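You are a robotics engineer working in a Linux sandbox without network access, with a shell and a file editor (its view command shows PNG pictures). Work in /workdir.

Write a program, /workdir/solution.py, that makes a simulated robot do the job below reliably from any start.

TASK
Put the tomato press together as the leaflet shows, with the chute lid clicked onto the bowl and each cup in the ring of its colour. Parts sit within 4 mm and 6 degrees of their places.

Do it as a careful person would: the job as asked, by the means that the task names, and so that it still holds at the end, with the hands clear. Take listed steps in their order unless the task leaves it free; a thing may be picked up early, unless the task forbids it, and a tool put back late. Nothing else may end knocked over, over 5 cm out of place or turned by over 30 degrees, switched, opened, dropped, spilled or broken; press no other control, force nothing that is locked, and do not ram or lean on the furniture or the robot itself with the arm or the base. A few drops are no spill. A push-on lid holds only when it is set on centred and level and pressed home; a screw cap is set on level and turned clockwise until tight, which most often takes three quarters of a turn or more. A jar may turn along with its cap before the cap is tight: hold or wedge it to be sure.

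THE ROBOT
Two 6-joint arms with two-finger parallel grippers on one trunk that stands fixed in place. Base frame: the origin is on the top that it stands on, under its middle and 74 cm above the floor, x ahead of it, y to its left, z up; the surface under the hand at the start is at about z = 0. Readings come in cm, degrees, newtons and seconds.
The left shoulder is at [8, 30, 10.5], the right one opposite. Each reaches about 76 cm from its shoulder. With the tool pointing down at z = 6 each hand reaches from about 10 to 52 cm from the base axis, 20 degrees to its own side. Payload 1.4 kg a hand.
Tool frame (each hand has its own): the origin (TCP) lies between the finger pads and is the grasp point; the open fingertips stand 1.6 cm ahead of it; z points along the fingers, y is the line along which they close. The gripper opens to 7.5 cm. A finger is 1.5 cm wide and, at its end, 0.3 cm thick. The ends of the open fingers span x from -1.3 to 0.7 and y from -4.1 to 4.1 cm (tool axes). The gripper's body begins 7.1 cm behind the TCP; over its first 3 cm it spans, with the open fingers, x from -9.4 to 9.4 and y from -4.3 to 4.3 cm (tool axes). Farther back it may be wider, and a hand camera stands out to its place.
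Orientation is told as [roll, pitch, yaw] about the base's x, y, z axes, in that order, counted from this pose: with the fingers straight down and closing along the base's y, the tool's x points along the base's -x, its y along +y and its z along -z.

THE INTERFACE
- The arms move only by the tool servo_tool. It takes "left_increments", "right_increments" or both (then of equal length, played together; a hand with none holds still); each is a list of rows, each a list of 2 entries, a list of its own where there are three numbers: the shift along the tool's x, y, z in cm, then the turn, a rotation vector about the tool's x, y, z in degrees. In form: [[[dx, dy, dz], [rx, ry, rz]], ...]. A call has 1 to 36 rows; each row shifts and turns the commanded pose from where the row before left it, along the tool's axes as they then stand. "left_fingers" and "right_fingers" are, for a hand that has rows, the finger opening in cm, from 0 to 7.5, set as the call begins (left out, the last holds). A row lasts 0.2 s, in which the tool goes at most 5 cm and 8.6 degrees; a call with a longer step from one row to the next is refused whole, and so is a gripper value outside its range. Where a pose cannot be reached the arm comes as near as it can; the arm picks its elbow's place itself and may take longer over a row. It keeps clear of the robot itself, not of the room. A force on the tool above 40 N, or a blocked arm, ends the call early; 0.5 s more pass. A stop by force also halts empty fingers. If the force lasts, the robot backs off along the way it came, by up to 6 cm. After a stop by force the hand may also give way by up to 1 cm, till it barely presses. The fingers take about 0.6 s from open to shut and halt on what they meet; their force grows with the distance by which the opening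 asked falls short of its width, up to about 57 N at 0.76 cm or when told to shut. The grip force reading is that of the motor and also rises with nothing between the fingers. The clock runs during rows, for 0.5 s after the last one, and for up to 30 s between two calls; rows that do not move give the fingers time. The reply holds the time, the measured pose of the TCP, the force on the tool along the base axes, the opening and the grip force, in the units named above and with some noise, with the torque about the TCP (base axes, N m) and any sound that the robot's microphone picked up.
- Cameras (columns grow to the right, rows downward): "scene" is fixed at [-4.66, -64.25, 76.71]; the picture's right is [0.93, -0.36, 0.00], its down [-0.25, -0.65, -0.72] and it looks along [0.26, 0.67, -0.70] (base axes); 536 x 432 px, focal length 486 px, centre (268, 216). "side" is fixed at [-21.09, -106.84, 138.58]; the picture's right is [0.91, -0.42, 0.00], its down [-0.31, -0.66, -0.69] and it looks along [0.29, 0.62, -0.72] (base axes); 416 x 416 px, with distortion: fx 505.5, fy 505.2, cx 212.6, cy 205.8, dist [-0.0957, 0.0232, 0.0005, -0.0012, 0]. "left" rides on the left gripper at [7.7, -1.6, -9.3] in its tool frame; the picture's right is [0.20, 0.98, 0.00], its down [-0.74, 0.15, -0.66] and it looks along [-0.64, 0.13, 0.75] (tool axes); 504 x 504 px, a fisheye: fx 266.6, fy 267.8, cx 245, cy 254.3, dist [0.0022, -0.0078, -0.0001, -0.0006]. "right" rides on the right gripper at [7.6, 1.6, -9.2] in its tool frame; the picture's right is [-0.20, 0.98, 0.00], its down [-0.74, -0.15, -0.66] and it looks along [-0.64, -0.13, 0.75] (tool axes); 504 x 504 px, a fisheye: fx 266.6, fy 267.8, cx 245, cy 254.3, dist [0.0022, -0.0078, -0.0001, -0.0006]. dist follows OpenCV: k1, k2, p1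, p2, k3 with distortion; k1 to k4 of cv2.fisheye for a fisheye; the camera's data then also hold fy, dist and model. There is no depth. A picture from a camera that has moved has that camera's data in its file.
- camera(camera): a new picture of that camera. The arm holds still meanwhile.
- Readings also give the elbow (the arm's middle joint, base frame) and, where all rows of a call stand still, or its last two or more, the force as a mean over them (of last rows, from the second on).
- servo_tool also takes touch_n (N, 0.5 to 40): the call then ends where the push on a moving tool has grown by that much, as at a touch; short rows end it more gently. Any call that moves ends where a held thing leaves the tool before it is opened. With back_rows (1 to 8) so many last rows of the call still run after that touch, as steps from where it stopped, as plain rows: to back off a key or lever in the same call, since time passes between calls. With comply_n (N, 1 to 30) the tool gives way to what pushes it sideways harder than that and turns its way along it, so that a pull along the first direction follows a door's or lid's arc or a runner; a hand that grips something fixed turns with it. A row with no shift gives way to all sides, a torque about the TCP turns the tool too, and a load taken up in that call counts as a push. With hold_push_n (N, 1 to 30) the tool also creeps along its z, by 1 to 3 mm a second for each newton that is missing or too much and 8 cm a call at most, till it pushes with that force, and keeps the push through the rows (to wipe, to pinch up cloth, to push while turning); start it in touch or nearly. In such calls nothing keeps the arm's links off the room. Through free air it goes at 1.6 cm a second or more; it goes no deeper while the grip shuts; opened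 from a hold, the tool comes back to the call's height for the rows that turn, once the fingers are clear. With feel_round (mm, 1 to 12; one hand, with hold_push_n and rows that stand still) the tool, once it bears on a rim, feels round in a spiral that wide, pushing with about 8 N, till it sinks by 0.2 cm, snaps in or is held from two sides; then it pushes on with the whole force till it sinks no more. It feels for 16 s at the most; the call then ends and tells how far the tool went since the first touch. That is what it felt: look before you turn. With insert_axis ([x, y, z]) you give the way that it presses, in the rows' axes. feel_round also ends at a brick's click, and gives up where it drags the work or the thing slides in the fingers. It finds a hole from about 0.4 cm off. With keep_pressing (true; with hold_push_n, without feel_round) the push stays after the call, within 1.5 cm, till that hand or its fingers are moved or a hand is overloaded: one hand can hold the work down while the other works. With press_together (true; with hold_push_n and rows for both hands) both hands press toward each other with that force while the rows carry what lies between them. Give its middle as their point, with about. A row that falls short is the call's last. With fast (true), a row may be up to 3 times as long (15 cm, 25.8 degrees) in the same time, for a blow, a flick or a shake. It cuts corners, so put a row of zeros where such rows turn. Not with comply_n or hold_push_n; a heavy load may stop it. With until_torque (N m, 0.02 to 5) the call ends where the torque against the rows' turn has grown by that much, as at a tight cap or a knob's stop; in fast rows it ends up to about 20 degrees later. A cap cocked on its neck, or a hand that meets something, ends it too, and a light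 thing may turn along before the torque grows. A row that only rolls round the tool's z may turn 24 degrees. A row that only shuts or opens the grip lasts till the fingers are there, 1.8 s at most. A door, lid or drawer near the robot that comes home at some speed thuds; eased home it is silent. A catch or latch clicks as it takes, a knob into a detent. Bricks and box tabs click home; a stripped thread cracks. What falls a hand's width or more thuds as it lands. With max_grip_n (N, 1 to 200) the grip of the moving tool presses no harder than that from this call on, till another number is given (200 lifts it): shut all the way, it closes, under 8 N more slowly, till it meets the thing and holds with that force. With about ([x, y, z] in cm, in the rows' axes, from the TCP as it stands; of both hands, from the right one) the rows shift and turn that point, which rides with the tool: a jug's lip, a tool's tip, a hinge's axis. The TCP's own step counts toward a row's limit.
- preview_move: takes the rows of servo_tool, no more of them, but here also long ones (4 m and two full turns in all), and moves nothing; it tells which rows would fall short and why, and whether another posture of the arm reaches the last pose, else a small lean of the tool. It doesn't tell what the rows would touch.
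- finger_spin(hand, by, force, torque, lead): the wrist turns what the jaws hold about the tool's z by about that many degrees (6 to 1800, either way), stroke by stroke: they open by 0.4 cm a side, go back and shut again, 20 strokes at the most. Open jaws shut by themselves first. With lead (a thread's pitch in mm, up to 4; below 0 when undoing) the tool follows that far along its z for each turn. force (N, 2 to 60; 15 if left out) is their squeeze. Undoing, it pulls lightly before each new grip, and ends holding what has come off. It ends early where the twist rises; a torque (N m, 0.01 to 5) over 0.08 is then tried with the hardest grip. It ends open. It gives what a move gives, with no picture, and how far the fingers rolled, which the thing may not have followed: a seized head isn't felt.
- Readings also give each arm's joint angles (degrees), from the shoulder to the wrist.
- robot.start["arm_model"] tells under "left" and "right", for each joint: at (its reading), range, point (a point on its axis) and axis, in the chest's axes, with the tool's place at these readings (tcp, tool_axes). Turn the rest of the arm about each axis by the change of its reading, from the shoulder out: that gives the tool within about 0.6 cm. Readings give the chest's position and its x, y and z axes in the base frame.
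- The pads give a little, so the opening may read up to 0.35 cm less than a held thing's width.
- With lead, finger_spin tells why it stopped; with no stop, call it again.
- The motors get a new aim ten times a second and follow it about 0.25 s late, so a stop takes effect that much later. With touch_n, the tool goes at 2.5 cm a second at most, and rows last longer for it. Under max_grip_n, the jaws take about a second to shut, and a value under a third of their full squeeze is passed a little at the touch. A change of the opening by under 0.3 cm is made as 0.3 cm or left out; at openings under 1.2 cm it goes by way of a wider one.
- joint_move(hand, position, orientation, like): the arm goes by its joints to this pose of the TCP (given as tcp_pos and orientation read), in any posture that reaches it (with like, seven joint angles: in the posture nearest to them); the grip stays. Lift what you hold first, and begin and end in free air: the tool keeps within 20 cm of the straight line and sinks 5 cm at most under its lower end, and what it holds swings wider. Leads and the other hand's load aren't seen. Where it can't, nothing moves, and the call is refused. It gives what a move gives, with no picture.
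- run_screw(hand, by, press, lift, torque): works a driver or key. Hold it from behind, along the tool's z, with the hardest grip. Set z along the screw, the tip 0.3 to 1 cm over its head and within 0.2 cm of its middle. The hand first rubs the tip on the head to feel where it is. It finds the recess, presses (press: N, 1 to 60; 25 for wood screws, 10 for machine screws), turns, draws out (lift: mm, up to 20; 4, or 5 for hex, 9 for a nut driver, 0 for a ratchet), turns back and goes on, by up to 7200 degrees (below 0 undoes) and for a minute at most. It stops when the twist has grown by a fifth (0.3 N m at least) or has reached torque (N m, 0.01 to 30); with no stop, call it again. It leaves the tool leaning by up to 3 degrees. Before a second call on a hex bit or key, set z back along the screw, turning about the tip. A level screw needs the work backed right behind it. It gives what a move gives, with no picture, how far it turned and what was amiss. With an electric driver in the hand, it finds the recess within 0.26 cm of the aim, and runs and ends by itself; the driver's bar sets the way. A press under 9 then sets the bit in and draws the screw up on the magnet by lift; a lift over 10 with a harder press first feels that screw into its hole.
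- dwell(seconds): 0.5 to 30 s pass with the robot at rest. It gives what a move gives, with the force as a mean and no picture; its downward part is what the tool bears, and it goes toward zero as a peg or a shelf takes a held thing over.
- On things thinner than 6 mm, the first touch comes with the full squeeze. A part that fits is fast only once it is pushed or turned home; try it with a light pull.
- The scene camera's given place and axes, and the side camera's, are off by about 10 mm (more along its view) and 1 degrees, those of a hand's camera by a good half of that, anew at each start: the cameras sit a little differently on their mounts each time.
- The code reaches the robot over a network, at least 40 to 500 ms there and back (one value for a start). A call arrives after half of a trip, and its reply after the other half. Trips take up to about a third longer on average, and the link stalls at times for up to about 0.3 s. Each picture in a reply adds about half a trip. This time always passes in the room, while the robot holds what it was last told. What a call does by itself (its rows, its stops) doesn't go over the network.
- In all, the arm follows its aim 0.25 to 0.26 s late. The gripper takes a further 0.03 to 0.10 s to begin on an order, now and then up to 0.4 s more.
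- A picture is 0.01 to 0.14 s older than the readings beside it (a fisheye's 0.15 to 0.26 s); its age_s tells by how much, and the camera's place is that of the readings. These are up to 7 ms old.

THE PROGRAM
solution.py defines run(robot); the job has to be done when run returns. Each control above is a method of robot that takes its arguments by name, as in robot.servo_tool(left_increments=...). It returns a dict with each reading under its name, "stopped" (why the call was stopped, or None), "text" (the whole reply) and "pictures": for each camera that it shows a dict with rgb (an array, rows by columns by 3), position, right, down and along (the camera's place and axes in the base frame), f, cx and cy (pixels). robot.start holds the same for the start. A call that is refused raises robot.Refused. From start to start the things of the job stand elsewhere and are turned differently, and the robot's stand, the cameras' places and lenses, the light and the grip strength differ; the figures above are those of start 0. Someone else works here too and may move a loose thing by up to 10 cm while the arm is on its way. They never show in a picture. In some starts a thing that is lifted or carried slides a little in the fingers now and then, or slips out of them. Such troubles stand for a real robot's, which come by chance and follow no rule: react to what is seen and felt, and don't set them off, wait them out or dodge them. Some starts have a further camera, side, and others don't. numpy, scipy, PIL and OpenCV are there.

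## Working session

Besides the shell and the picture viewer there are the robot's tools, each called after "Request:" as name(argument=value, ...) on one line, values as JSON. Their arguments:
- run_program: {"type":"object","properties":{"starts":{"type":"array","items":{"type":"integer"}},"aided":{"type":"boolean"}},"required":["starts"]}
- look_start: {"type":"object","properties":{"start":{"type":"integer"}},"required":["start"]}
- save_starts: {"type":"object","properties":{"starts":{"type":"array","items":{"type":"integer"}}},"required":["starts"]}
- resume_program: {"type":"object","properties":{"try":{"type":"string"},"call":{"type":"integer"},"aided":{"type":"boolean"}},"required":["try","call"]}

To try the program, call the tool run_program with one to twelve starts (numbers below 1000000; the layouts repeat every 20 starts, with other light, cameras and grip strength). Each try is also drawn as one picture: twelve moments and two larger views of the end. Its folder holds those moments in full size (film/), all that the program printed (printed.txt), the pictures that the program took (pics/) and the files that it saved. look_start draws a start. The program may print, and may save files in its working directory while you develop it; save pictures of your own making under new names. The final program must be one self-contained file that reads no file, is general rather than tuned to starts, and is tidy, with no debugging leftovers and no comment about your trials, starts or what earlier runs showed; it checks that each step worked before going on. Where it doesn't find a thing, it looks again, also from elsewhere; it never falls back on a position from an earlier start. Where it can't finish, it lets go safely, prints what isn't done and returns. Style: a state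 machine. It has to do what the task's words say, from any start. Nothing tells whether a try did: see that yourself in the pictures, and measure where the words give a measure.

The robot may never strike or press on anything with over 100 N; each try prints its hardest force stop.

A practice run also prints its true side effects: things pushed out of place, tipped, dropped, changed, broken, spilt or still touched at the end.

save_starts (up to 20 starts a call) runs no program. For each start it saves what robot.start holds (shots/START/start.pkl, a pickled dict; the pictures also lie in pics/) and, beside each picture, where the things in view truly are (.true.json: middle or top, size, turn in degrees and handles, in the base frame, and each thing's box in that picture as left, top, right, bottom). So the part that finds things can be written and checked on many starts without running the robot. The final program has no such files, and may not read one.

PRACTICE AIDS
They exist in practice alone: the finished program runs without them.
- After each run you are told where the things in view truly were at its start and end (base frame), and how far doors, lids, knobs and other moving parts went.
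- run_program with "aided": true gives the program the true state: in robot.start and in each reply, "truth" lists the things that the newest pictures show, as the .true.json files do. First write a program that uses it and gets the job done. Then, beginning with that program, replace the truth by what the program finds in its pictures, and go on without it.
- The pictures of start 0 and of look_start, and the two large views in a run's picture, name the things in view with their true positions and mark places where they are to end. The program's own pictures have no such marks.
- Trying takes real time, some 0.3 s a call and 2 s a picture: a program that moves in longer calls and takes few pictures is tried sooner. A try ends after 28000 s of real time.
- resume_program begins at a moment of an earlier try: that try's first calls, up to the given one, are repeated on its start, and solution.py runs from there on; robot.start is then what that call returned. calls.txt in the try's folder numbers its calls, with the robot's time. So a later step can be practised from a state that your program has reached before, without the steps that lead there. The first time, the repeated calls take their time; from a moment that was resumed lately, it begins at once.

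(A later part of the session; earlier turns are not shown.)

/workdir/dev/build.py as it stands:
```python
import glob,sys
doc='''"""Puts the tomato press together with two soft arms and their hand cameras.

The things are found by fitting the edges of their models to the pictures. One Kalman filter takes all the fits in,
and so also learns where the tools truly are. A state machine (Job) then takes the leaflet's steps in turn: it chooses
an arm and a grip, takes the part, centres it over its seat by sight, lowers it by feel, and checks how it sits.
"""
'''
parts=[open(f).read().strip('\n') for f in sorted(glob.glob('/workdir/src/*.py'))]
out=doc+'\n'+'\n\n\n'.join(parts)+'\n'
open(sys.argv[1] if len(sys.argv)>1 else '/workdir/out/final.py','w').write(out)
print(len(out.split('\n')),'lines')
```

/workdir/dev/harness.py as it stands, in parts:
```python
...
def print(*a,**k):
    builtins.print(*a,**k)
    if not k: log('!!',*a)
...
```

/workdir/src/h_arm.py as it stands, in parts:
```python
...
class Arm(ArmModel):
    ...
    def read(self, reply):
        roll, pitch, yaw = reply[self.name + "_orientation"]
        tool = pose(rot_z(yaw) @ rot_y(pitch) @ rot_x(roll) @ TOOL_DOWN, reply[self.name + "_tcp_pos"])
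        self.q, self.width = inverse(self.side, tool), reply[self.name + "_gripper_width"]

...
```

Request:
run_program(starts=[81,82,83,84,85,86,87,88,90,91,92,93])

```text
start 81: the program ran to its end; ended at 747 s after 268 calls; force stops 0; side effects: none; picture: runs/044_start81/film.png
truly, at the start (base frame, cm): tomato press base middle [33.2, 8.8, 7.5], turned -86.0 degrees; green skin cup middle [29.0, -13.0, 3.9], turned -136.0 degrees; red sauce cup middle [27.8, -24.3, 3.9], turned -86.0 degrees; press bowl middle [35.0, 46.7, 3.5], turned -83.0 degrees; shaft seal middle [25.7, 26.6, 1.0], turned -17.0 degrees; wiper cage middle [36.2, 29.5, 3.6], turned -164.0 degrees; sieve basket middle [20.0, 46.5, 4.2], turned -83.0 degrees; press auger middle [18.1, -31.3, 3.7], turned 160.0 degrees; feed funnel middle [47.3, -34.6, 2.2], turned -105.0 degrees; tomato pusher middle [21.2, 36.2, 4.4], turned -83.0 degrees; chute lid middle [42.6, -15.8, 4.7], turned -86.0 degrees; white drying tray middle [36.4, -23.7, 0.6], turned -86.0 degrees; green drying tray middle [29.8, 38.8, 0.6], turned -83.0 degrees; press leaflet middle [60.1, 9.8, 13.3], turned -90.0 degrees
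truly, at the end (base frame, cm): tomato press base middle [33.2, 8.8, 7.5], turned -86.0 degrees; green skin cup middle [26.5, 14.2, 4.0], turned -127.0 degrees; red sauce cup middle [27.1, 2.8, 4.0], turned -81.0 degrees; press bowl middle [35.8, 9.0, 13.1], turned -87.0 degrees; shaft seal middle [36.2, 9.1, 11.1], turned -78.0 degrees; wiper cage middle [36.3, 9.0, 13.7], turned -147.0 degrees; sieve basket middle [36.1, 9.0, 14.3], turned 136.0 degrees; press auger middle [36.3, 9.0, 15.6], turned -87.0 degrees; feed funnel middle [36.2, 9.1, 24.5], turned -11.0 degrees; tomato pusher middle [36.2, 9.2, 23.7], turned -122.0 degrees; chute lid middle [36.2, 9.1, 19.7], turned -67.0 degrees; green drying tray middle [29.8, 38.8, 0.6], turned -83.0 degrees; white drying tray middle [36.4, -23.7, 0.6], turned -86.0 degrees; press leaflet middle [60.1, 9.8, 13.3], turned -90.0 degrees
auger: no grip takes it from where it is to its seat
pusher: no grip takes it from where it is to its seat
The press is put together.

start 82: the program ran to its end; ended at 574 s after 240 calls; force stops 0; side effects: none; picture: runs/044_start82/film.png
truly, at the start (base frame, cm): tomato press base middle [33.2, -1.2, 7.5], turned -86.0 degrees; green skin cup middle [27.8, -20.4, 3.9], turned 24.0 degrees; red sauce cup middle [25.0, -31.8, 3.9], turned -92.0 degrees; press bowl middle [37.6, 35.9, 3.5], turned -86.0 degrees; shaft seal middle [28.7, 18.8, 1.0], turned 92.0 degrees; wiper cage middle [39.4, 20.4, 3.6], turned -86.0 degrees; sieve basket middle [21.1, 39.3, 4.2], turned -156.0 degrees; press auger middle [27.6, -42.5, 4.1], turned 72.0 degrees; feed funnel middle [42.5, -44.1, 2.2], turned 13.0 degrees; tomato pusher middle [19.9, 18.9, 4.4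], turned -151.0 degrees; chute lid middle [40.6, -25.0, 4.7], turned -92.0 degrees; white drying tray middle [33.5, -32.1, 0.6], turned -92.0 degrees; green drying tray middle [31.9, 28.3, 0.6], turned -86.0 degrees; press leaflet middle [60.1, -0.1, 13.3], turned -90.0 degrees
truly, at the end (base frame, cm): tomato press base middle [33.2, -1.2, 7.5], turned -86.0 degrees; green skin cup middle [26.5, 4.3, 4.0], turned 105.0 degrees; red sauce cup middle [27.2, -7.3, 4.0], turned -99.0 degrees; press bowl middle [35.8, -1.1, 13.1], turned -85.0 degrees; shaft seal middle [36.2, -1.0, 11.1], turned 37.0 degrees; wiper cage middle [36.3, -1.1, 13.7], turned -84.0 degrees; sieve basket middle [36.4, -0.9, 14.3], turned 53.0 degrees; press auger middle [36.2, -1.0, 15.6], turned -147.0 degrees; feed funnel middle [36.2, -1.1, 24.5], turned 110.0 degrees; tomato pusher middle [36.2, -1.0, 23.7], turned 177.0 degrees; chute lid middle [36.2, -1.1, 19.7], turned -75.0 degrees; green drying tray middle [31.9, 28.3, 0.6], turned -86.0 degrees; white drying tray middle [33.5, -32.1, 0.6], turned -92.0 degrees
green cup: it isn't where it was
The press is put together.

start 83: the program ran to its end; ended at 630 s after 256 calls; force stops 0; side effects: none; picture: runs/044_start83/film.png
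truly, at the start (base frame, cm): tomato press base middle [33.2, 18.8, 7.5], turned -86.0 degrees; green skin cup middle [27.1, -4.9, 3.9], turned -84.0 degrees; red sauce cup middle [27.9, -18.0, 3.9], turned 29.0 degrees; press bowl middle [38.2, 55.5, 3.5], turned -88.0 degrees; shaft seal middle [20.3, 35.6, 1.0], turned -45.0 degrees; wiper cage middle [36.0, 40.2, 3.6], turned -84.0 degrees; sieve basket middle [23.2, 56.6, 4.2], turned -88.0 degrees; press auger middle [11.2, -17.2, 3.7], turned 180.0 degrees; feed funnel middle [44.9, -24.0, 2.2], turned 172.0 degrees; tomato pusher middle [23.5, 46.3, 4.4], turned -88.0 degrees; chute lid middle [42.6, -6.0, 4.7], turned -84.0 degrees; white drying tray middle [36.5, -14.0, 0.6], turned -84.0 degrees; press leaflet middle [59.8, 22.6, 13.3], turned -90.0 degrees; green drying tray middle [32.3, 48.1, 0.6], turned -88.0 degrees
truly, at the end (base frame, cm): tomato press base middle [33.2, 18.8, 7.5], turned -86.0 degrees; green skin cup middle [26.6, 24.1, 4.0], turned -81.0 degrees; red sauce cup middle [27.2, 12.7, 4.0], turned 29.0 degrees; press bowl middle [35.9, 18.9, 13.1], turned -85.0 degrees; shaft seal middle [36.2, 19.0, 11.1], turned -148.0 degrees; wiper cage middle [36.3, 19.0, 13.7], turned -88.0 degrees; sieve basket middle [36.1, 19.0, 14.3], turned -164.0 degrees; press auger middle [36.2, 19.0, 15.6], turned -86.0 degrees; feed funnel middle [36.3, 19.0, 24.5], turned -178.0 degrees; tomato pusher middle [36.4, 19.1, 23.7], turned 129.0 degrees; chute lid middle [36.3, 19.0, 19.7], turned -64.0 degrees; green drying tray middle [32.3, 48.1, 0.6], turned -88.0 degrees; white drying tray middle [36.5, -14.0, 0.6], turned -84.0 degrees; press leaflet middle [59.8, 22.6, 13.3], turned -90.0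 degrees
seal: no grip takes it from where it is to its seat
The press is put together.

start 84: the program ran to its end; ended at 671 s after 240 calls; force stops 0; side effects: none; picture: runs/044_start84/film.png
truly, at the start (base frame, cm): tomato press base middle [32.6, 9.0, 7.5], turned -88.0 degrees; green skin cup middle [23.5, -14.1, 3.9], turned 12.0 degrees; red sauce cup middle [26.9, -25.3, 3.9], turned -86.0 degrees; press bowl middle [37.6, 45.8, 3.5], turned -86.0 degrees; shaft seal middle [30.1, 35.5, 1.0], turned 173.0 degrees; wiper cage middle [39.4, 30.3, 3.6], turned -86.0 degrees; sieve basket middle [20.4, 46.6, 4.2], turned 71.0 degrees; press auger middle [30.7, -34.9, 4.1], turned -86.0 degrees; feed funnel middle [45.4, -33.3, 2.2], turned 41.0 degrees; tomato pusher middle [20.2, 26.4, 4.4], turned 22.0 degrees; chute lid middle [41.7, -16.9, 4.7], turned -86.0 degrees; white drying tray middle [35.4, -24.7, 0.6], turned -86.0 degrees; green drying tray middle [31.9, 38.2, 0.6], turned -86.0 degrees; press leaflet middle [60.4, 10.5, 13.3], turned -86.0 degrees
truly, at the end (base frame, cm): tomato press base middle [32.6, 9.0, 7.5], turned -88.0 degrees; green skin cup middle [26.0, 14.6, 4.0], turned 29.0 degrees; red sauce cup middle [26.5, 3.1, 4.0], turned -97.0 degrees; press bowl middle [35.1, 9.2, 13.1], turned -89.0 degrees; wiper cage middle [35.5, 9.2, 13.7], turned -89.0 degrees; sieve basket middle [35.8, 9.1, 14.3], turned -73.0 degrees; press auger middle [35.6, 9.1, 15.6], turned -88.0 degrees; feed funnel middle [35.5, 9.1, 24.5], turned 144.0 degrees; tomato pusher middle [35.5, 9.1, 23.7], turned -1.0 degrees; chute lid middle [35.5, 9.2, 19.7], turned -70.0 degrees; white drying tray middle [35.4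, -24.7, 0.6], turned -86.0 degrees; green drying tray middle [31.9, 38.2, 0.6], turned -86.0 degrees
The press is put together.

start 85: the program ran to its end; ended at 677 s after 241 calls; force stops 0; side effects: none; picture: runs/044_start85/film.png
truly, at the start (base frame, cm): tomato press base middle [32.3, 14.0, 7.5], turned -86.0 degrees; green skin cup middle [24.0, -11.4, 3.9], turned 67.0 degrees; red sauce cup middle [31.8, -29.9, 3.9], turned -170.0 degrees; press bowl middle [37.6, 50.9, 3.5], turned -86.0 degrees; shaft seal middle [22.1, 34.8, 1.0], turned -175.0 degrees; wiper cage middle [39.4, 35.4, 3.6], turned -86.0 degrees; sieve basket middle [22.6, 51.5, 4.2], turned -86.0 degrees; press auger middle [16.4, -24.1, 3.7], turned 120.0 degrees; feed funnel middle [47.4, -27.6, 2.2], turned -85.0 degrees; tomato pusher middle [23.2, 41.2, 4.4], turned -86.0 degrees; chute lid middle [41.4, -9.6, 4.7], turned -84.0 degrees; white drying tray middle [35.3, -17.6, 0.6], turned -84.0 degrees; green drying tray middle [31.9, 43.3, 0.6], turned -86.0 degrees; press leaflet middle [60.5, 16.1, 13.3], turned -91.0 degrees
truly, at the end (base frame, cm): tomato press base middle [32.3, 14.0, 7.5], turned -86.0 degrees; green skin cup middle [25.5, 19.3, 4.0], turned 75.0 degrees; red sauce cup middle [26.2, 7.7, 4.0], turned -134.0 degrees; press bowl middle [34.9, 14.1, 13.1], turned -87.0 degrees; shaft seal middle [35.4, 14.2, 11.1], turned 87.0 degrees; wiper cage middle [35.4, 14.2, 13.7], turned -151.0 degrees; sieve basket middle [35.5, 14.2, 14.3], turned 155.0 degrees; press auger middle [35.3, 14.2, 15.6], turned -146.0 degrees; feed funnel middle [35.4, 14.2, 24.5], turned 6.0 degrees; tomato pusher middle [35.4, 14.2, 23.7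], turned 127.0 degrees; chute lid middle [35.4, 14.2, 19.7], turned -69.0 degrees; green drying tray middle [31.9, 43.3, 0.6], turned -86.0 degrees; white drying tray middle [35.3, -17.6, 0.6], turned -84.0 degrees; press leaflet middle [60.5, 16.1, 13.3], turned -91.0 degrees
seal: no grip takes it from where it is to its seat
The press is put together.

start 86: the program ran to its end; ended at 600 s after 234 calls; force stops 0; side effects: none; picture: runs/044_start86/film.png
truly, at the start (base frame, cm): tomato press base middle [32.5, 18.6, 7.5], turned -88.0 degrees; green skin cup middle [26.5, -1.2, 3.9], turned -86.0 degrees; red sauce cup middle [27.7, -19.9, 3.9], turned -116.0 degrees; press bowl middle [37.6, 55.9, 3.5], turned -86.0 degrees; shaft seal middle [29.8, 43.4, 1.0], turned -175.0 degrees; wiper cage middle [39.4, 40.4, 3.6], turned -86.0 degrees; sieve basket middle [22.6, 56.5, 4.2], turned -86.0 degrees; press auger middle [6.9, -10.8, 3.7], turned 139.0 degrees; feed funnel middle [41.9, -22.4, 2.2], turned -157.0 degrees; tomato pusher middle [23.2, 46.2, 4.4], turned -86.0 degrees; chute lid middle [41.9, -2.8, 4.7], turned -86.0 degrees; green drying tray middle [31.9, 48.3, 0.6], turned -86.0 degrees; white drying tray middle [35.6, -10.6, 0.6], turned -86.0 degrees
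truly, at the end (base frame, cm): tomato press base middle [32.5, 18.6, 7.5], turned -88.0 degrees; green skin cup middle [25.9, 24.1, 4.0], turned -76.0 degrees; red sauce cup middle [26.4, 12.7, 4.0], turned -125.0 degrees; press bowl middle [35.1, 18.7, 13.1], turned -88.0 degrees; shaft seal middle [35.5, 18.7, 11.1], turned 176.0 degrees; wiper cage middle [35.6, 18.6, 13.7], turned -147.0 degrees; sieve basket middle [35.4, 18.8, 14.3], turned -163.0 degrees; press auger middle [35.5, 18.7, 15.6], turned -152.0 degrees; feed funnel middle [35.6, 18.8, 24.5], turned -126.0 degrees; tomato pusher middle [35.5, 18.8, 23.7], turned 131.0 degrees; chute lid middle [35.6, 18.7, 19.7], turned -60.0 degrees; green drying tray middle [31.9, 48.3, 0.6], turned -86.0 degrees; white drying tray middle [35.6, -10.6, 0.6], turned -86.0 degrees; press leaflet middle [60.4, 20.5, 13.3], turned -86.0 degrees
The press is put together.

start 87: the program ran to its end; ended at 595 s after 247 calls; force stops 0; side effects: none; picture: runs/044_start87/film.png
truly, at the start (base frame, cm): tomato press base middle [33.2, 8.8, 7.5], turned -86.0 degrees; green skin cup middle [25.9, -10.5, 3.9], turned 139.0 degrees; red sauce cup middle [25.7, -22.3, 3.9], turned -85.0 degrees; press bowl middle [37.6, 45.9, 3.5], turned -86.0 degrees; shaft seal middle [29.7, 34.4, 1.0], turned -93.0 degrees; wiper cage middle [39.4, 30.4, 3.6], turned -86.0 degrees; sieve basket middle [20.3, 49.3, 4.2], turned -2.0 degrees; press auger middle [23.3, -31.8, 4.1], turned -171.0 degrees; feed funnel middle [41.7, -28.7, 2.2], turned -85.0 degrees; tomato pusher middle [21.9, 37.6, 4.4], turned -37.0 degrees; chute lid middle [40.4, -13.6, 4.7], turned -85.0 degrees; white drying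 tray middle [34.2, -21.6, 0.6], turned -85.0 degrees; green drying tray middle [31.9, 38.3, 0.6], turned -86.0 degrees; press leaflet middle [60.4, 10.5, 13.3], turned -86.0 degrees
truly, at the end (base frame, cm): tomato press base middle [33.2, 8.8, 7.5], turned -86.0 degrees; green skin cup middle [26.4, 14.1, 4.0], turned 156.0 degrees; red sauce cup middle [27.2, 2.8, 4.0], turned -108.0 degrees; press bowl middle [35.7, 8.9, 13.1], turned -87.0 degrees; shaft seal middle [36.1, 9.0, 11.1], turned -122.0 degrees; wiper cage middle [36.1, 8.9, 13.7], turned -86.0 degrees; sieve basket middle [36.2, 9.0, 14.3], turned -149.0 degrees; press auger middle [36.3, 9.0, 15.6], turned -146.0 degrees; feed funnel middle [36.0, 8.9, 24.5], turned -79.0 degrees; tomato pusher middle [36.0, 9.0, 23.7], turned -27.0 degrees; chute lid middle [36.1, 9.0, 19.7], turned -77.0 degrees; green drying tray middle [31.9, 38.3, 0.6], turned -86.0 degrees; white drying tray middle [34.2, -21.6, 0.6], turned -85.0 degrees; press leaflet middle [60.4, 10.5, 13.3], turned -86.0 degrees
The press is put together.

start 88: the program ran to its end; ended at 618 s after 230 calls; force stops 0; side effects: none; picture: runs/044_start88/film.png
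truly, at the start (base frame, cm): tomato press base middle [33.2, 18.8, 7.5], turned -86.0 degrees; green skin cup middle [25.9, -7.4, 3.9], turned 85.0 degrees; red sauce cup middle [30.6, -19.0, 3.9], turned 130.0 degrees; press bowl middle [35.8, 56.2, 3.5], turned -92.0 degrees; shaft seal middle [19.0, 40.7, 1.0], turned -38.0 degrees; wiper cage middle [36.2, 40.6, 3.6], turned -92.0 degrees; sieve basket middle [19.4, 60.5, 4.2], turned -51.0 degrees; press auger middle [10.6, -11.3, 3.7], turned -142.0 degrees; feed funnel middle [46.0, -21.7, 2.2], turned 152.0 degrees; tomato pusher middle [20.6, 47.8, 4.4], turned -92.0 degrees; chute lid middle [39.2, -4.6, 4.7], turned 149.0 degrees; press leaflet middle [59.8, 26.9, 13.3], turned -87.0 degrees; white drying tray middle [35.6, -10.6, 0.6], turned -86.0 degrees; green drying tray middle [29.4, 49.2, 0.6], turned -92.0 degrees
truly, at the end (base frame, cm): tomato press base middle [33.2, 18.8, 7.5], turned -86.0 degrees; green skin cup middle [26.5, 24.2, 4.0], turned 93.0 degrees; red sauce cup middle [27.2, 12.8, 4.0], turned 141.0 degrees; press bowl middle [35.8, 19.0, 13.1], turned -87.0 degrees; shaft seal middle [36.2, 19.0, 11.1], turned -14.0 degrees; wiper cage middle [36.3, 19.0, 13.7], turned -146.0 degrees; sieve basket middle [36.4, 19.0, 14.3], turned -134.0 degrees; press auger middle [36.3, 19.0, 15.6], turned -87.0 degrees; feed funnel middle [36.2, 18.9, 24.5], turned 160.0 degrees; tomato pusher middle [36.2, 18.9, 23.7], turned 130.0 degrees; chute lid middle [36.2, 19.0, 19.7], turned 171.0 degrees; green drying tray middle [29.4, 49.2, 0.6], turned -92.0 degrees; press leaflet middle [59.8, 26.9, 13.3], turned -87.0 degrees; white drying tray middle [35.6, -10.6, 0.6], turned -86.0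 degrees
The press is put together.

start 90: the program ran to its end; ended at 584 s after 227 calls; force stops 0; side effects: none; picture: runs/044_start90/film.png
truly, at the start (base frame, cm): tomato press base middle [38.2, -26.2, 7.5], turned -86.0 degrees; green skin cup middle [35.7, -43.9, 3.9], turned 93.0 degrees; red sauce cup middle [13.1, -59.6, 3.5], turned -35.0 degrees; press bowl middle [40.0, 11.8, 3.5], turned -84.0 degrees; shaft seal middle [30.2, -7.7, 1.0], turned 89.0 degrees; wiper cage middle [42.1, -5.1, 3.6], turned 30.0 degrees; sieve basket middle [25.0, 11.8, 4.2], turned -84.0 degrees; press auger middle [33.9, -59.1, 4.1], turned 136.0 degrees; feed funnel middle [52.3, -62.9, 2.2], turned 31.0 degrees; tomato pusher middle [23.7, -0.1, 4.4], turned -40.0 degrees; chute lid middle [46.9, -47.8, 4.7], turned -86.0 degrees; white drying tray middle [40.6, -55.6, 0.6], turned -86.0 degrees; green drying tray middle [34.6, 4.0, 0.6], turned -84.0 degrees
truly, at the end (base frame, cm): tomato press base middle [38.2, -26.2, 7.5], turned -86.0 degrees; green skin cup middle [31.5, -21.0, 4.0], turned 121.0 degrees; red sauce cup middle [32.2, -32.3, 4.0], turned 66.0 degrees; press bowl middle [40.9, -26.1, 13.1], turned -86.0 degrees; shaft seal middle [41.3, -26.0, 11.1], turned 42.0 degrees; wiper cage middle [41.3, -26.0, 13.7], turned 34.0 degrees; sieve basket middle [41.2, -25.9, 14.3], turned -129.0 degrees; press auger middle [41.3, -26.0, 15.6], turned -147.0 degrees; feed funnel middle [41.3, -26.0, 24.5], turned 57.0 degrees; tomato pusher middle [41.2, -26.0, 23.7], turned -130.0 degrees; chute lid middle [41.3, -26.0, 19.7], turned -62.0 degrees; white drying tray middle [40.6, -55.6, 0.6], turned -86.0 degrees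; green drying tray middle [34.6, 4.0, 0.6], turned -84.0 degrees
The press is put together.

start 91: the program ran to its end; ended at 635 s after 230 calls; force stops 0; side effects: none; picture: runs/044_start91/film.png
truly, at the start (base frame, cm): tomato press base middle [31.8, 8.9, 7.5], turned -88.0 degrees; green skin cup middle [24.1, -12.7, 3.9], turned -88.0 degrees; red sauce cup middle [24.5, -22.7, 3.9], turned -88.0 degrees; press bowl middle [37.3, 46.1, 3.5], turned -88.0 degrees; shaft seal middle [27.8, 28.1, 1.0], turned -178.0 degrees; wiper cage middle [38.7, 30.5, 3.6], turned -88.0 degrees; sieve basket middle [22.3, 47.2, 4.2], turned -88.0 degrees; press auger middle [28.4, -34.7, 4.1], turned 31.0 degrees; feed funnel middle [43.5, -33.2, 2.2], turned -50.0 degrees; tomato pusher middle [20.3, 36.7, 4.4], turned 81.0 degrees; chute lid middle [39.5, -14.7, 4.7], turned -88.0 degrees; white drying tray middle [33.0, -22.3, 0.6], turned -88.0 degrees; green drying tray middle [31.4, 38.7, 0.6], turned -88.0 degrees; press leaflet middle [60.6, 4.1, 13.3], turned -86.0 degrees
truly, at the end (base frame, cm): tomato press base middle [31.8, 8.9, 7.5], turned -88.0 degrees; green skin cup middle [25.2, 14.4, 4.0], turned -78.0 degrees; red sauce cup middle [25.5, 3.0, 4.0], turned -113.0 degrees; press bowl middle [34.4, 9.0, 13.1], turned -89.0 degrees; shaft seal middle [34.8, 9.0, 11.1], turned -129.0 degrees; wiper cage middle [34.8, 9.0, 13.7], turned -88.0 degrees; sieve basket middle [34.8, 9.0, 14.3], turned 134.0 degrees; press auger middle [34.8, 9.1, 15.6], turned 32.0 degrees; feed funnel middle [34.8, 9.0, 24.5], turned -56.0 degrees; tomato pusher middle [34.9, 9.0, 23.7], turned -44.0 degrees; chute lid middle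 [34.8, 9.0, 19.7], turned -69.0 degrees; green drying tray middle [31.4, 38.7, 0.6], turned -88.0 degrees; white drying tray middle [33.0, -22.3, 0.6], turned -88.0 degrees
The press is put together.

start 92: the program ran to its end; ended at 701 s after 260 calls; force stops 0; side effects: none; picture: runs/044_start92/film.png
truly, at the start (base frame, cm): tomato press base middle [27.0, 18.9, 7.5], turned -87.0 degrees; green skin cup middle [29.2, -3.6, 3.9], turned -137.0 degrees; red sauce cup middle [31.8, -15.5, 3.9], turned -77.0 degrees; press bowl middle [37.6, 55.9, 3.5], turned -86.0 degrees; shaft seal middle [23.9, 40.0, 1.0], turned 170.0 degrees; wiper cage middle [35.4, 40.8, 3.6], turned -23.0 degrees; sieve basket middle [22.6, 56.5, 4.2], turned -86.0 degrees; press auger middle [29.5, -24.5, 4.1], turned -82.0 degrees; feed funnel middle [46.2, -23.6, 2.2], turned -5.0 degrees; tomato pusher middle [21.1, 47.5, 4.4], turned -78.0 degrees; chute lid middle [42.6, -7.3, 4.7], turned 5.0 degrees; white drying tray middle [36.6, -13.4, 0.6], turned -82.0 degrees; press leaflet middle [60.4, 20.6, 13.3], turned -86.0 degrees; green drying tray middle [31.9, 48.3, 0.6], turned -86.0 degrees
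truly, at the end (base frame, cm): tomato press base middle [27.0, 18.9, 7.5], turned -87.0 degrees; green skin cup middle [20.3, 24.3, 4.0], turned -145.0 degrees; red sauce cup middle [20.9, 12.9, 4.0], turned -73.0 degrees; press bowl middle [29.6, 19.1, 13.1], turned -88.0 degrees; shaft seal middle [30.0, 19.0, 11.1], turned 141.0 degrees; wiper cage middle [30.2, 19.1, 13.7], turned -87.0 degrees; sieve basket middle [29.9, 19.1, 14.3], turned -177.0 degrees; press auger middle [30.1, 19.0, 15.6], turned -87.0 degrees; feed funnel middle [30.0, 19.0, 24.5], turned 104.0 degrees; tomato pusher middle [30.2, 19.0, 23.7], turned 129.0 degrees; chute lid middle [30.1, 19.1, 19.7], turned 1.0 degrees; green drying tray middle [31.9, 48.3, 0.6], turned -86.0 degrees; white drying tray middle [36.6, -13.4, 0.6], turned -82.0 degrees; press leaflet middle [60.4, 20.6, 13.3], turned -86.0 degrees
lid: the arm was stopped: stopped in row 8 (left hand): the held thing left the tool; the commanded pose is now the measured one
lid: it isn't in the fingers
lid: no grip takes it from where it is to its seat
lid: it isn't where it was
The press is put together.

start 93: the program ran to its end; ended at 834 s after 294 calls; force stops 0; side effects: none; picture: runs/044_start93/film.png
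truly, at the start (base frame, cm): tomato press base middle [32.0, 8.5, 7.5], turned -87.0 degrees; green skin cup middle [24.1, -13.2, 3.9], turned -81.0 degrees; red sauce cup middle [25.7, -23.1, 3.9], turned -81.0 degrees; press bowl middle [36.4, 48.3, 3.5], turned -87.0 degrees; shaft seal middle [22.4, 30.3, 1.0], turned -87.0 degrees; wiper cage middle [33.2, 30.8, 3.6], turned -123.0 degrees; sieve basket middle [21.0, 52.0, 4.2], turned -2.0 degrees; press auger middle [25.1, -35.5, 4.1], turned -171.0 degrees; feed funnel middle [38.6, -28.3, 2.2], turned -65.0 degrees; tomato pusher middle [20.3, 37.6, 4.4], turned 137.0 degrees; chute lid middle [39.7, -13.4, 4.7], turned -81.0 degrees; white drying tray middle [34.1, -21.8, 0.6], turned -81.0 degrees; green drying tray middle [30.7, 40.8, 0.6], turned -87.0 degrees; press leaflet middle [60.1, 15.8, 13.3], turned -90.0 degrees
truly, at the end (base frame, cm): tomato press base middle [32.0, 8.5, 7.5], turned -87.0 degrees; green skin cup middle [25.4, 14.0, 4.0], turned -67.0 degrees; red sauce cup middle [25.9, 2.5, 4.0], turned -100.0 degrees; press bowl middle [34.6, 8.6, 13.1], turned -86.0 degrees; shaft seal middle [35.0, 8.7, 11.1], turned 177.0 degrees; wiper cage middle [35.0, 8.6, 13.7], turned -86.0 degrees; sieve basket middle [35.0, 8.6, 14.3], turned -128.0 degrees; press auger middle [35.0, 8.6, 15.6], turned -27.0 degrees; feed funnel middle [35.1, 8.7, 24.5], turned -56.0 degrees; tomato pusher middle [35.1, 8.7, 23.7], turned 10.0 degrees; chute lid middle [35.0, 8.6, 19.7], turned -72.0 degrees; white drying tray middle [34.1, -21.8, 0.6], turned -81.0 degrees; green drying tray middle [30.7, 40.8, 0.6], turned -87.0 degrees; press leaflet middle [60.1, 15.8, 13.3], turned -90.0 degrees
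seal: it isn't in the fingers
seal: it left the fingers over its seat
seal: it isn't plainly seen on its seat
seal: no grip takes it from where it is to its seat
The press is put together.
```

```bash
cd /workdir && cat dev/cfg.json && head -c 200 solution.py && grep -A3 "^check.* seal" runs/044_start84/log.txt | cut -c1-200; grep -A1 "^check.* sieve" runs/044_start84/log.txt | cut -c1-200; echo; awk '/^carry.* seal/{p=1} /^choose.* cage/{p=0} p' runs/044_start93/log.txt | grep -v "move#" | cut -c1-130 | head -48
```

```text
{}
import os
os.environ['OMP_NUM_THREADS']=os.environ['OPENBLAS_NUM_THREADS']='1'
exec(open('/workdir/dev/harness.py').read())
check #100 seal 721s
  look24#101 l True seal 0.71/56 d0.11 a0.7; green cup 0.86/65 d0.15 a0.1; red cup 0.72/102 d0.12 a0.0; base 0.77/198 d0.06 a0.1; bowl 0.75/265 d0.04 a0.2; cage 0.76/227 d0.07 a0.1
     off seat -0.03 -0.03 -0.01 tilt 0.7 yaw -80.0
tick_off #101 seal 726s
check #142 sieve 943s
  look36#143 l True sieve 0.72/151 d0.14 a0.4; red cup 0.68/85 d0.10 a0.1; base 0.76/106 d0.06 a0.1; bowl 0.73/186 d0.02 a0.1; cage 0.74/121 d0.02 a0.1

carry #105 seal 807s
  look27#108 l False seal 0.23/99 d0.16 a0.6 MISS; green cup 0.55/22 d0.15 a0.1; red cup 0.69/89 d0.09 a0.2; base 0.75/193 d0.12 a
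     inhand 0.03 -0.01 -0.25 -0.43 -2.13 -0.53 | off seat -0.00 0.03 6.88 tilt 0.2 yaw -139.9
  plan left tilt 18 drop 0.7 cost 19.5
lost #108 seal 833s
!! seal: it left the fingers over its seat
release #108 seal 833s
    fingers 5.24 -> 5.2 0.0
check #110 seal 837s
  look28#111 l False seal 0.31/51 d0.61 a0.9 MISS; green cup 0.51/15 d0.08 a0.0; red cup 0.68/81 d0.10 a0.1; base 0.75/178 d0.07 a
     off seat 0.00 -0.00 -0.00 tilt 0.0 yaw -139.9
  look29#113 l False seal 0.28/54 d0.43 a0.9 MISS; red cup 0.53/21 d0.19 a0.2; base 0.63/67 d0.02 a0.2; bowl 0.77/215 d0.08 a0.2
     off seat 0.00 -0.00 -0.00 tilt 0.0 yaw -139.9
!! seal: it isn't plainly seen on its seat
seek #113 seal 853s
    find seal {'fallen': True} False 
  look30#115 l False seal 0.32/67 d0.23 a5.1 MISS; base 0.63/58 d0.14 a0.0; bowl 0.75/177 d0.05 a0.2
    find seal {'fallen': True} False 
  look31#117 l None green cup 0.68/76 d0.15 a0.1; red cup 0.74/62 d0.12 a0.3; base 0.73/213 d0.08 a0.1; bowl 0.62/118 d0.07 a0.3; 
    find seal {'fallen': True} True 24.28 27.39 0.35 tilt 4
  look32#119 l True seal 0.80/69 d1.02 a26.5; seal 0.89/112 d0.05 a2.4; green cup 0.85/91 d0.10 a0.5; base 0.84/160 d0.11 a0.3; bo
    find seal {'fallen': True} True 24.26 27.35 0.33 tilt 1
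choose #119 seal 911s
!! seal: no grip takes it from where it is to its seat
relay #119 seal 911s
reach #119 seal aside 950s
  look33#121 l True seal 0.89/112 d0.63 a29.8; seal 0.88/111 d0.04 a0.2; green cup 0.85/40 d0.03 a0.1; base 0.88/168 d0.05 a0.1; s
  plan left tilt 5 drop 0.0 cost 13.0
grasp #121 seal aside 981s
    find cage  False 
  look34#123 l True seal 0.81/107 d0.02 a0.2; base 0.87/151 d0.04 a0.1; sieve 0.73/77 d0.07 a0.1; cage 0.50/182 d0.02 a0.1 MISS; p
    fingers 0.00 -> 0.75 50.4
  look35#130 l True seal 0.80/97 d0.15 a2.8; green cup 0.92/16 d0.08 a0.1; base 0.86/159 d0.05 a0.1; sieve 0.73/88 d0.03 a0.1; cag
     inhand 0.05 -0.11 -0.32 1.14 2.29 0.04 | off seat 19.67 -14.84 2.44 tilt 3.3 yaw -128.7
carry #130 seal aside 1020s
  look36#132 l True seal 0.80/96 d0.03 a0.1; cage 0.78/46 d0.41 a0.3
     inhand 0.04 -0.12 -0.34 1.17 2.39 0.04 | off seat 0.06 -0.04 2.65 tilt 0.3 yaw -130.0
  plan left tilt 5 drop 0.0 cost 13.0
enter #132 seal aside 1040s
  look37#134 l True seal 0.79/96 d0.01 a0.3; cage 0.81/22 d0.05 a0.0
     inhand 0.04 -0.12 -0.34 1.44 2.39 0.03 | off seat 0.10 0.23 1.33 tilt 0.4 yaw -130.2
lower #135 seal aside 1050s
release #136 seal aside 1053s
    fingers 2.10 -> 2.12 0.1
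check #138 seal aside 1058s
  look38#139 l True seal 0.84/108 d0.20 a0.5; cage 0.78/44 d0.08 a0.1
tick_off #139 seal aside 1060s
choose #139 seal 1060s
```

```bash
cd /workdir && awk '/^carry.* lid/{p=1} /^choose.* funnel/{p=0} p' runs/044_start92/log.txt | grep -v "move#" | cut -c1-150 | head -50
```

```text
carry #178 lid 1079s
    ## servo_tool {} stopped in row 8 (left hand): the held thing left the tool; the commanded pose is now the measured one
!! lid: the arm was stopped: stopped in row 8 (left hand): the held thing left the tool; the commanded pose is now the measured one
recover #179 lid 1087s
  look47#182 l False lid 0.11/215 d0.10 a0.2 MISS
     inhand 0.18 0.04 -0.25 0.32 -0.72 -0.17 | off seat 24.18 9.18 4.94 tilt 3.3 yaw -140.1
lost #182 lid 1094s
    fingers 7.06 -> 7.1 0.0
  look48#184 l None lid 0.82/101 d2.13 a0.2
!! lid: it isn't in the fingers
seek #184 lid 1100s
    find lid {'fallen': True} True 47.22 -7.64 7.30 tilt 124
choose #184 lid 1106s
!! lid: no grip takes it from where it is to its seat
relay #184 lid 1107s
reach #184 lid aside 1130s
  look49#187 l False lid 0.66/135 d0.73 a2.0; lid 0.19/165 d0.12 a1.0 MISS; funnel 0.80/188 d0.36 a0.1
!! lid: it isn't where it was
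  plan left tilt 75 drop 0.0 cost 6.8
seek #187 lid aside 1165s
    find lid {'fallen': True} True 42.94 -5.75 0.46 tilt 0
choose #187 lid aside 1171s
  plan left tilt 40 drop 0.0 cost 3.0
reach #187 lid 1175s
  look50#190 l True lid 0.69/241 d1.24 a0.4; lid 0.81/218 d0.33 a0.2; funnel 0.75/132 d0.10 a0.1
  plan left tilt 40 drop 0.0 cost 3.2
grasp #190 lid 1200s
  look51#192 l True lid 0.78/246 d0.17 a0.2; funnel 0.74/121 d0.08 a0.0
    fingers 0.00 -> 4.76 60.5
  look52#197 l True lid 0.73/246 d0.08 a0.4; funnel 0.72/109 d0.21 a0.3
     inhand 0.01 -0.00 0.06 -0.24 -0.22 -0.02 | off seat 24.39 11.35 -12.81 tilt 0.8 yaw -56.2
carry #197 lid 1224s
  look53#199 l True lid 0.78/246 d0.03 a0.2; bowl 0.85/74 d0.10 a0.1; sieve 0.78/67 d0.04 a0.2; cage 0.65/90 d0.01 a0.2
     inhand 0.02 -0.00 0.05 -0.26 -0.31 -0.02 | off seat -0.03 -0.18 6.12 tilt 0.4 yaw -59.5
  plan left tilt 40 drop 0.0 cost 3.2
enter #199 lid 1243s
  look54#202 l True lid 0.75/246 d0.01 a0.0; red cup 0.65/22 d0.09 a0.1; base 0.79/33 d0.10 a0.1; bowl 0.79/65 d0.03 a0.0
     inhand 0.02 -0.00 0.05 -0.27 -0.33 -0.01 | off seat -0.13 -0.23 1.69 tilt 0.0 yaw -60.0
lower #203 lid 1260s
press #204 lid 1266s
    ## servo_tool {} heard: snap
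release #208 lid 1289s
    fingers 5.66 -> 5.64 0.1
check #210 lid 1294s
  look55#211 l True lid 0.74/243 d0.19 a0.6; bowl 0.78/20 d0.04 a0.1
     off seat -0.10 -0.09 0.05 tilt 0.5 yaw -60.1
tick_off #211 lid 1296s
```

```bash
cd /workdir && rm -rf out/src_ctx12a && cp -r src out/src_ctx12a && python dev/build.py /workdir/solution.py && cp solution.py out/cand12.py && awk 'length>120' solution.py | wc -l && python - <<'E'
import ast,re,collections
s=open('/workdir/solution.py').read(); t=ast.parse(s)
words=collections.Counter(re.findall(r'[A-Za-z_]\w*',s))
names=set()
for n in ast.walk(t):
    if isinstance(n,(ast.FunctionDef,ast.ClassDef)): names.add(n.name)
    elif isinstance(n,ast.Name) and isinstance(n.ctx,ast.Store): names.add(n.id)
    elif isinstance(n,ast.Attribute) and isinstance(n.ctx,ast.Store): names.add(n.attr)
    elif isinstance(n,ast.arg): names.add(n.arg)
    elif isinstance(n,ast.alias): names.add((n.asname or n.name).split('.')[0])
print('used once:',sorted(n for n in names if words[n]<2))
print('file io / debug:',re.findall(r'\bopen\(|pickle|imwrite|truth|TODO|debug',s))
E
sed -n 1,40p solution.py
```

```text
2356 lines
0
used once: []
file io / debug: []
"""Puts the tomato press together with two soft arms and their hand cameras.

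The things are found by fitting the edges of their models to the pictures. One Kalman filter takes all the fits in,
and so also learns where the tools truly are. A state machine (Job) then takes the leaflet's steps in turn: it chooses
an arm and a grip, takes the part, centres it over its seat by sight, lowers it by feel, and checks how it sits.
"""

import contextlib
import copy
import dataclasses
import functools
import itertools
import math

import cv2
import numpy as np
from numpy.linalg import inv, norm
from scipy.spatial import ConvexHull
from scipy.spatial.distance import cdist
from scipy.spatial.transform import Rotation

# ---------------------------------------------------------------- geometry (cm, degrees)

UP = np.array([0.0, 0.0, 1.0])
TOOL_DOWN = np.diag([-1.0, 1.0, -1.0])


def unit(v):
    v = np.asarray(v, float)
    return v / (norm(v, axis=-1, keepdims=True) + 1e-12)


def rot(v):
    """Rotation matrix of a rotation vector."""
    return cv2.Rodrigues(np.radians(np.asarray(v, float)))[0]


def rotvec(R):
    return np.degrees(Rotation.from_matrix(R[:3, :3]).as_rotvec())
```

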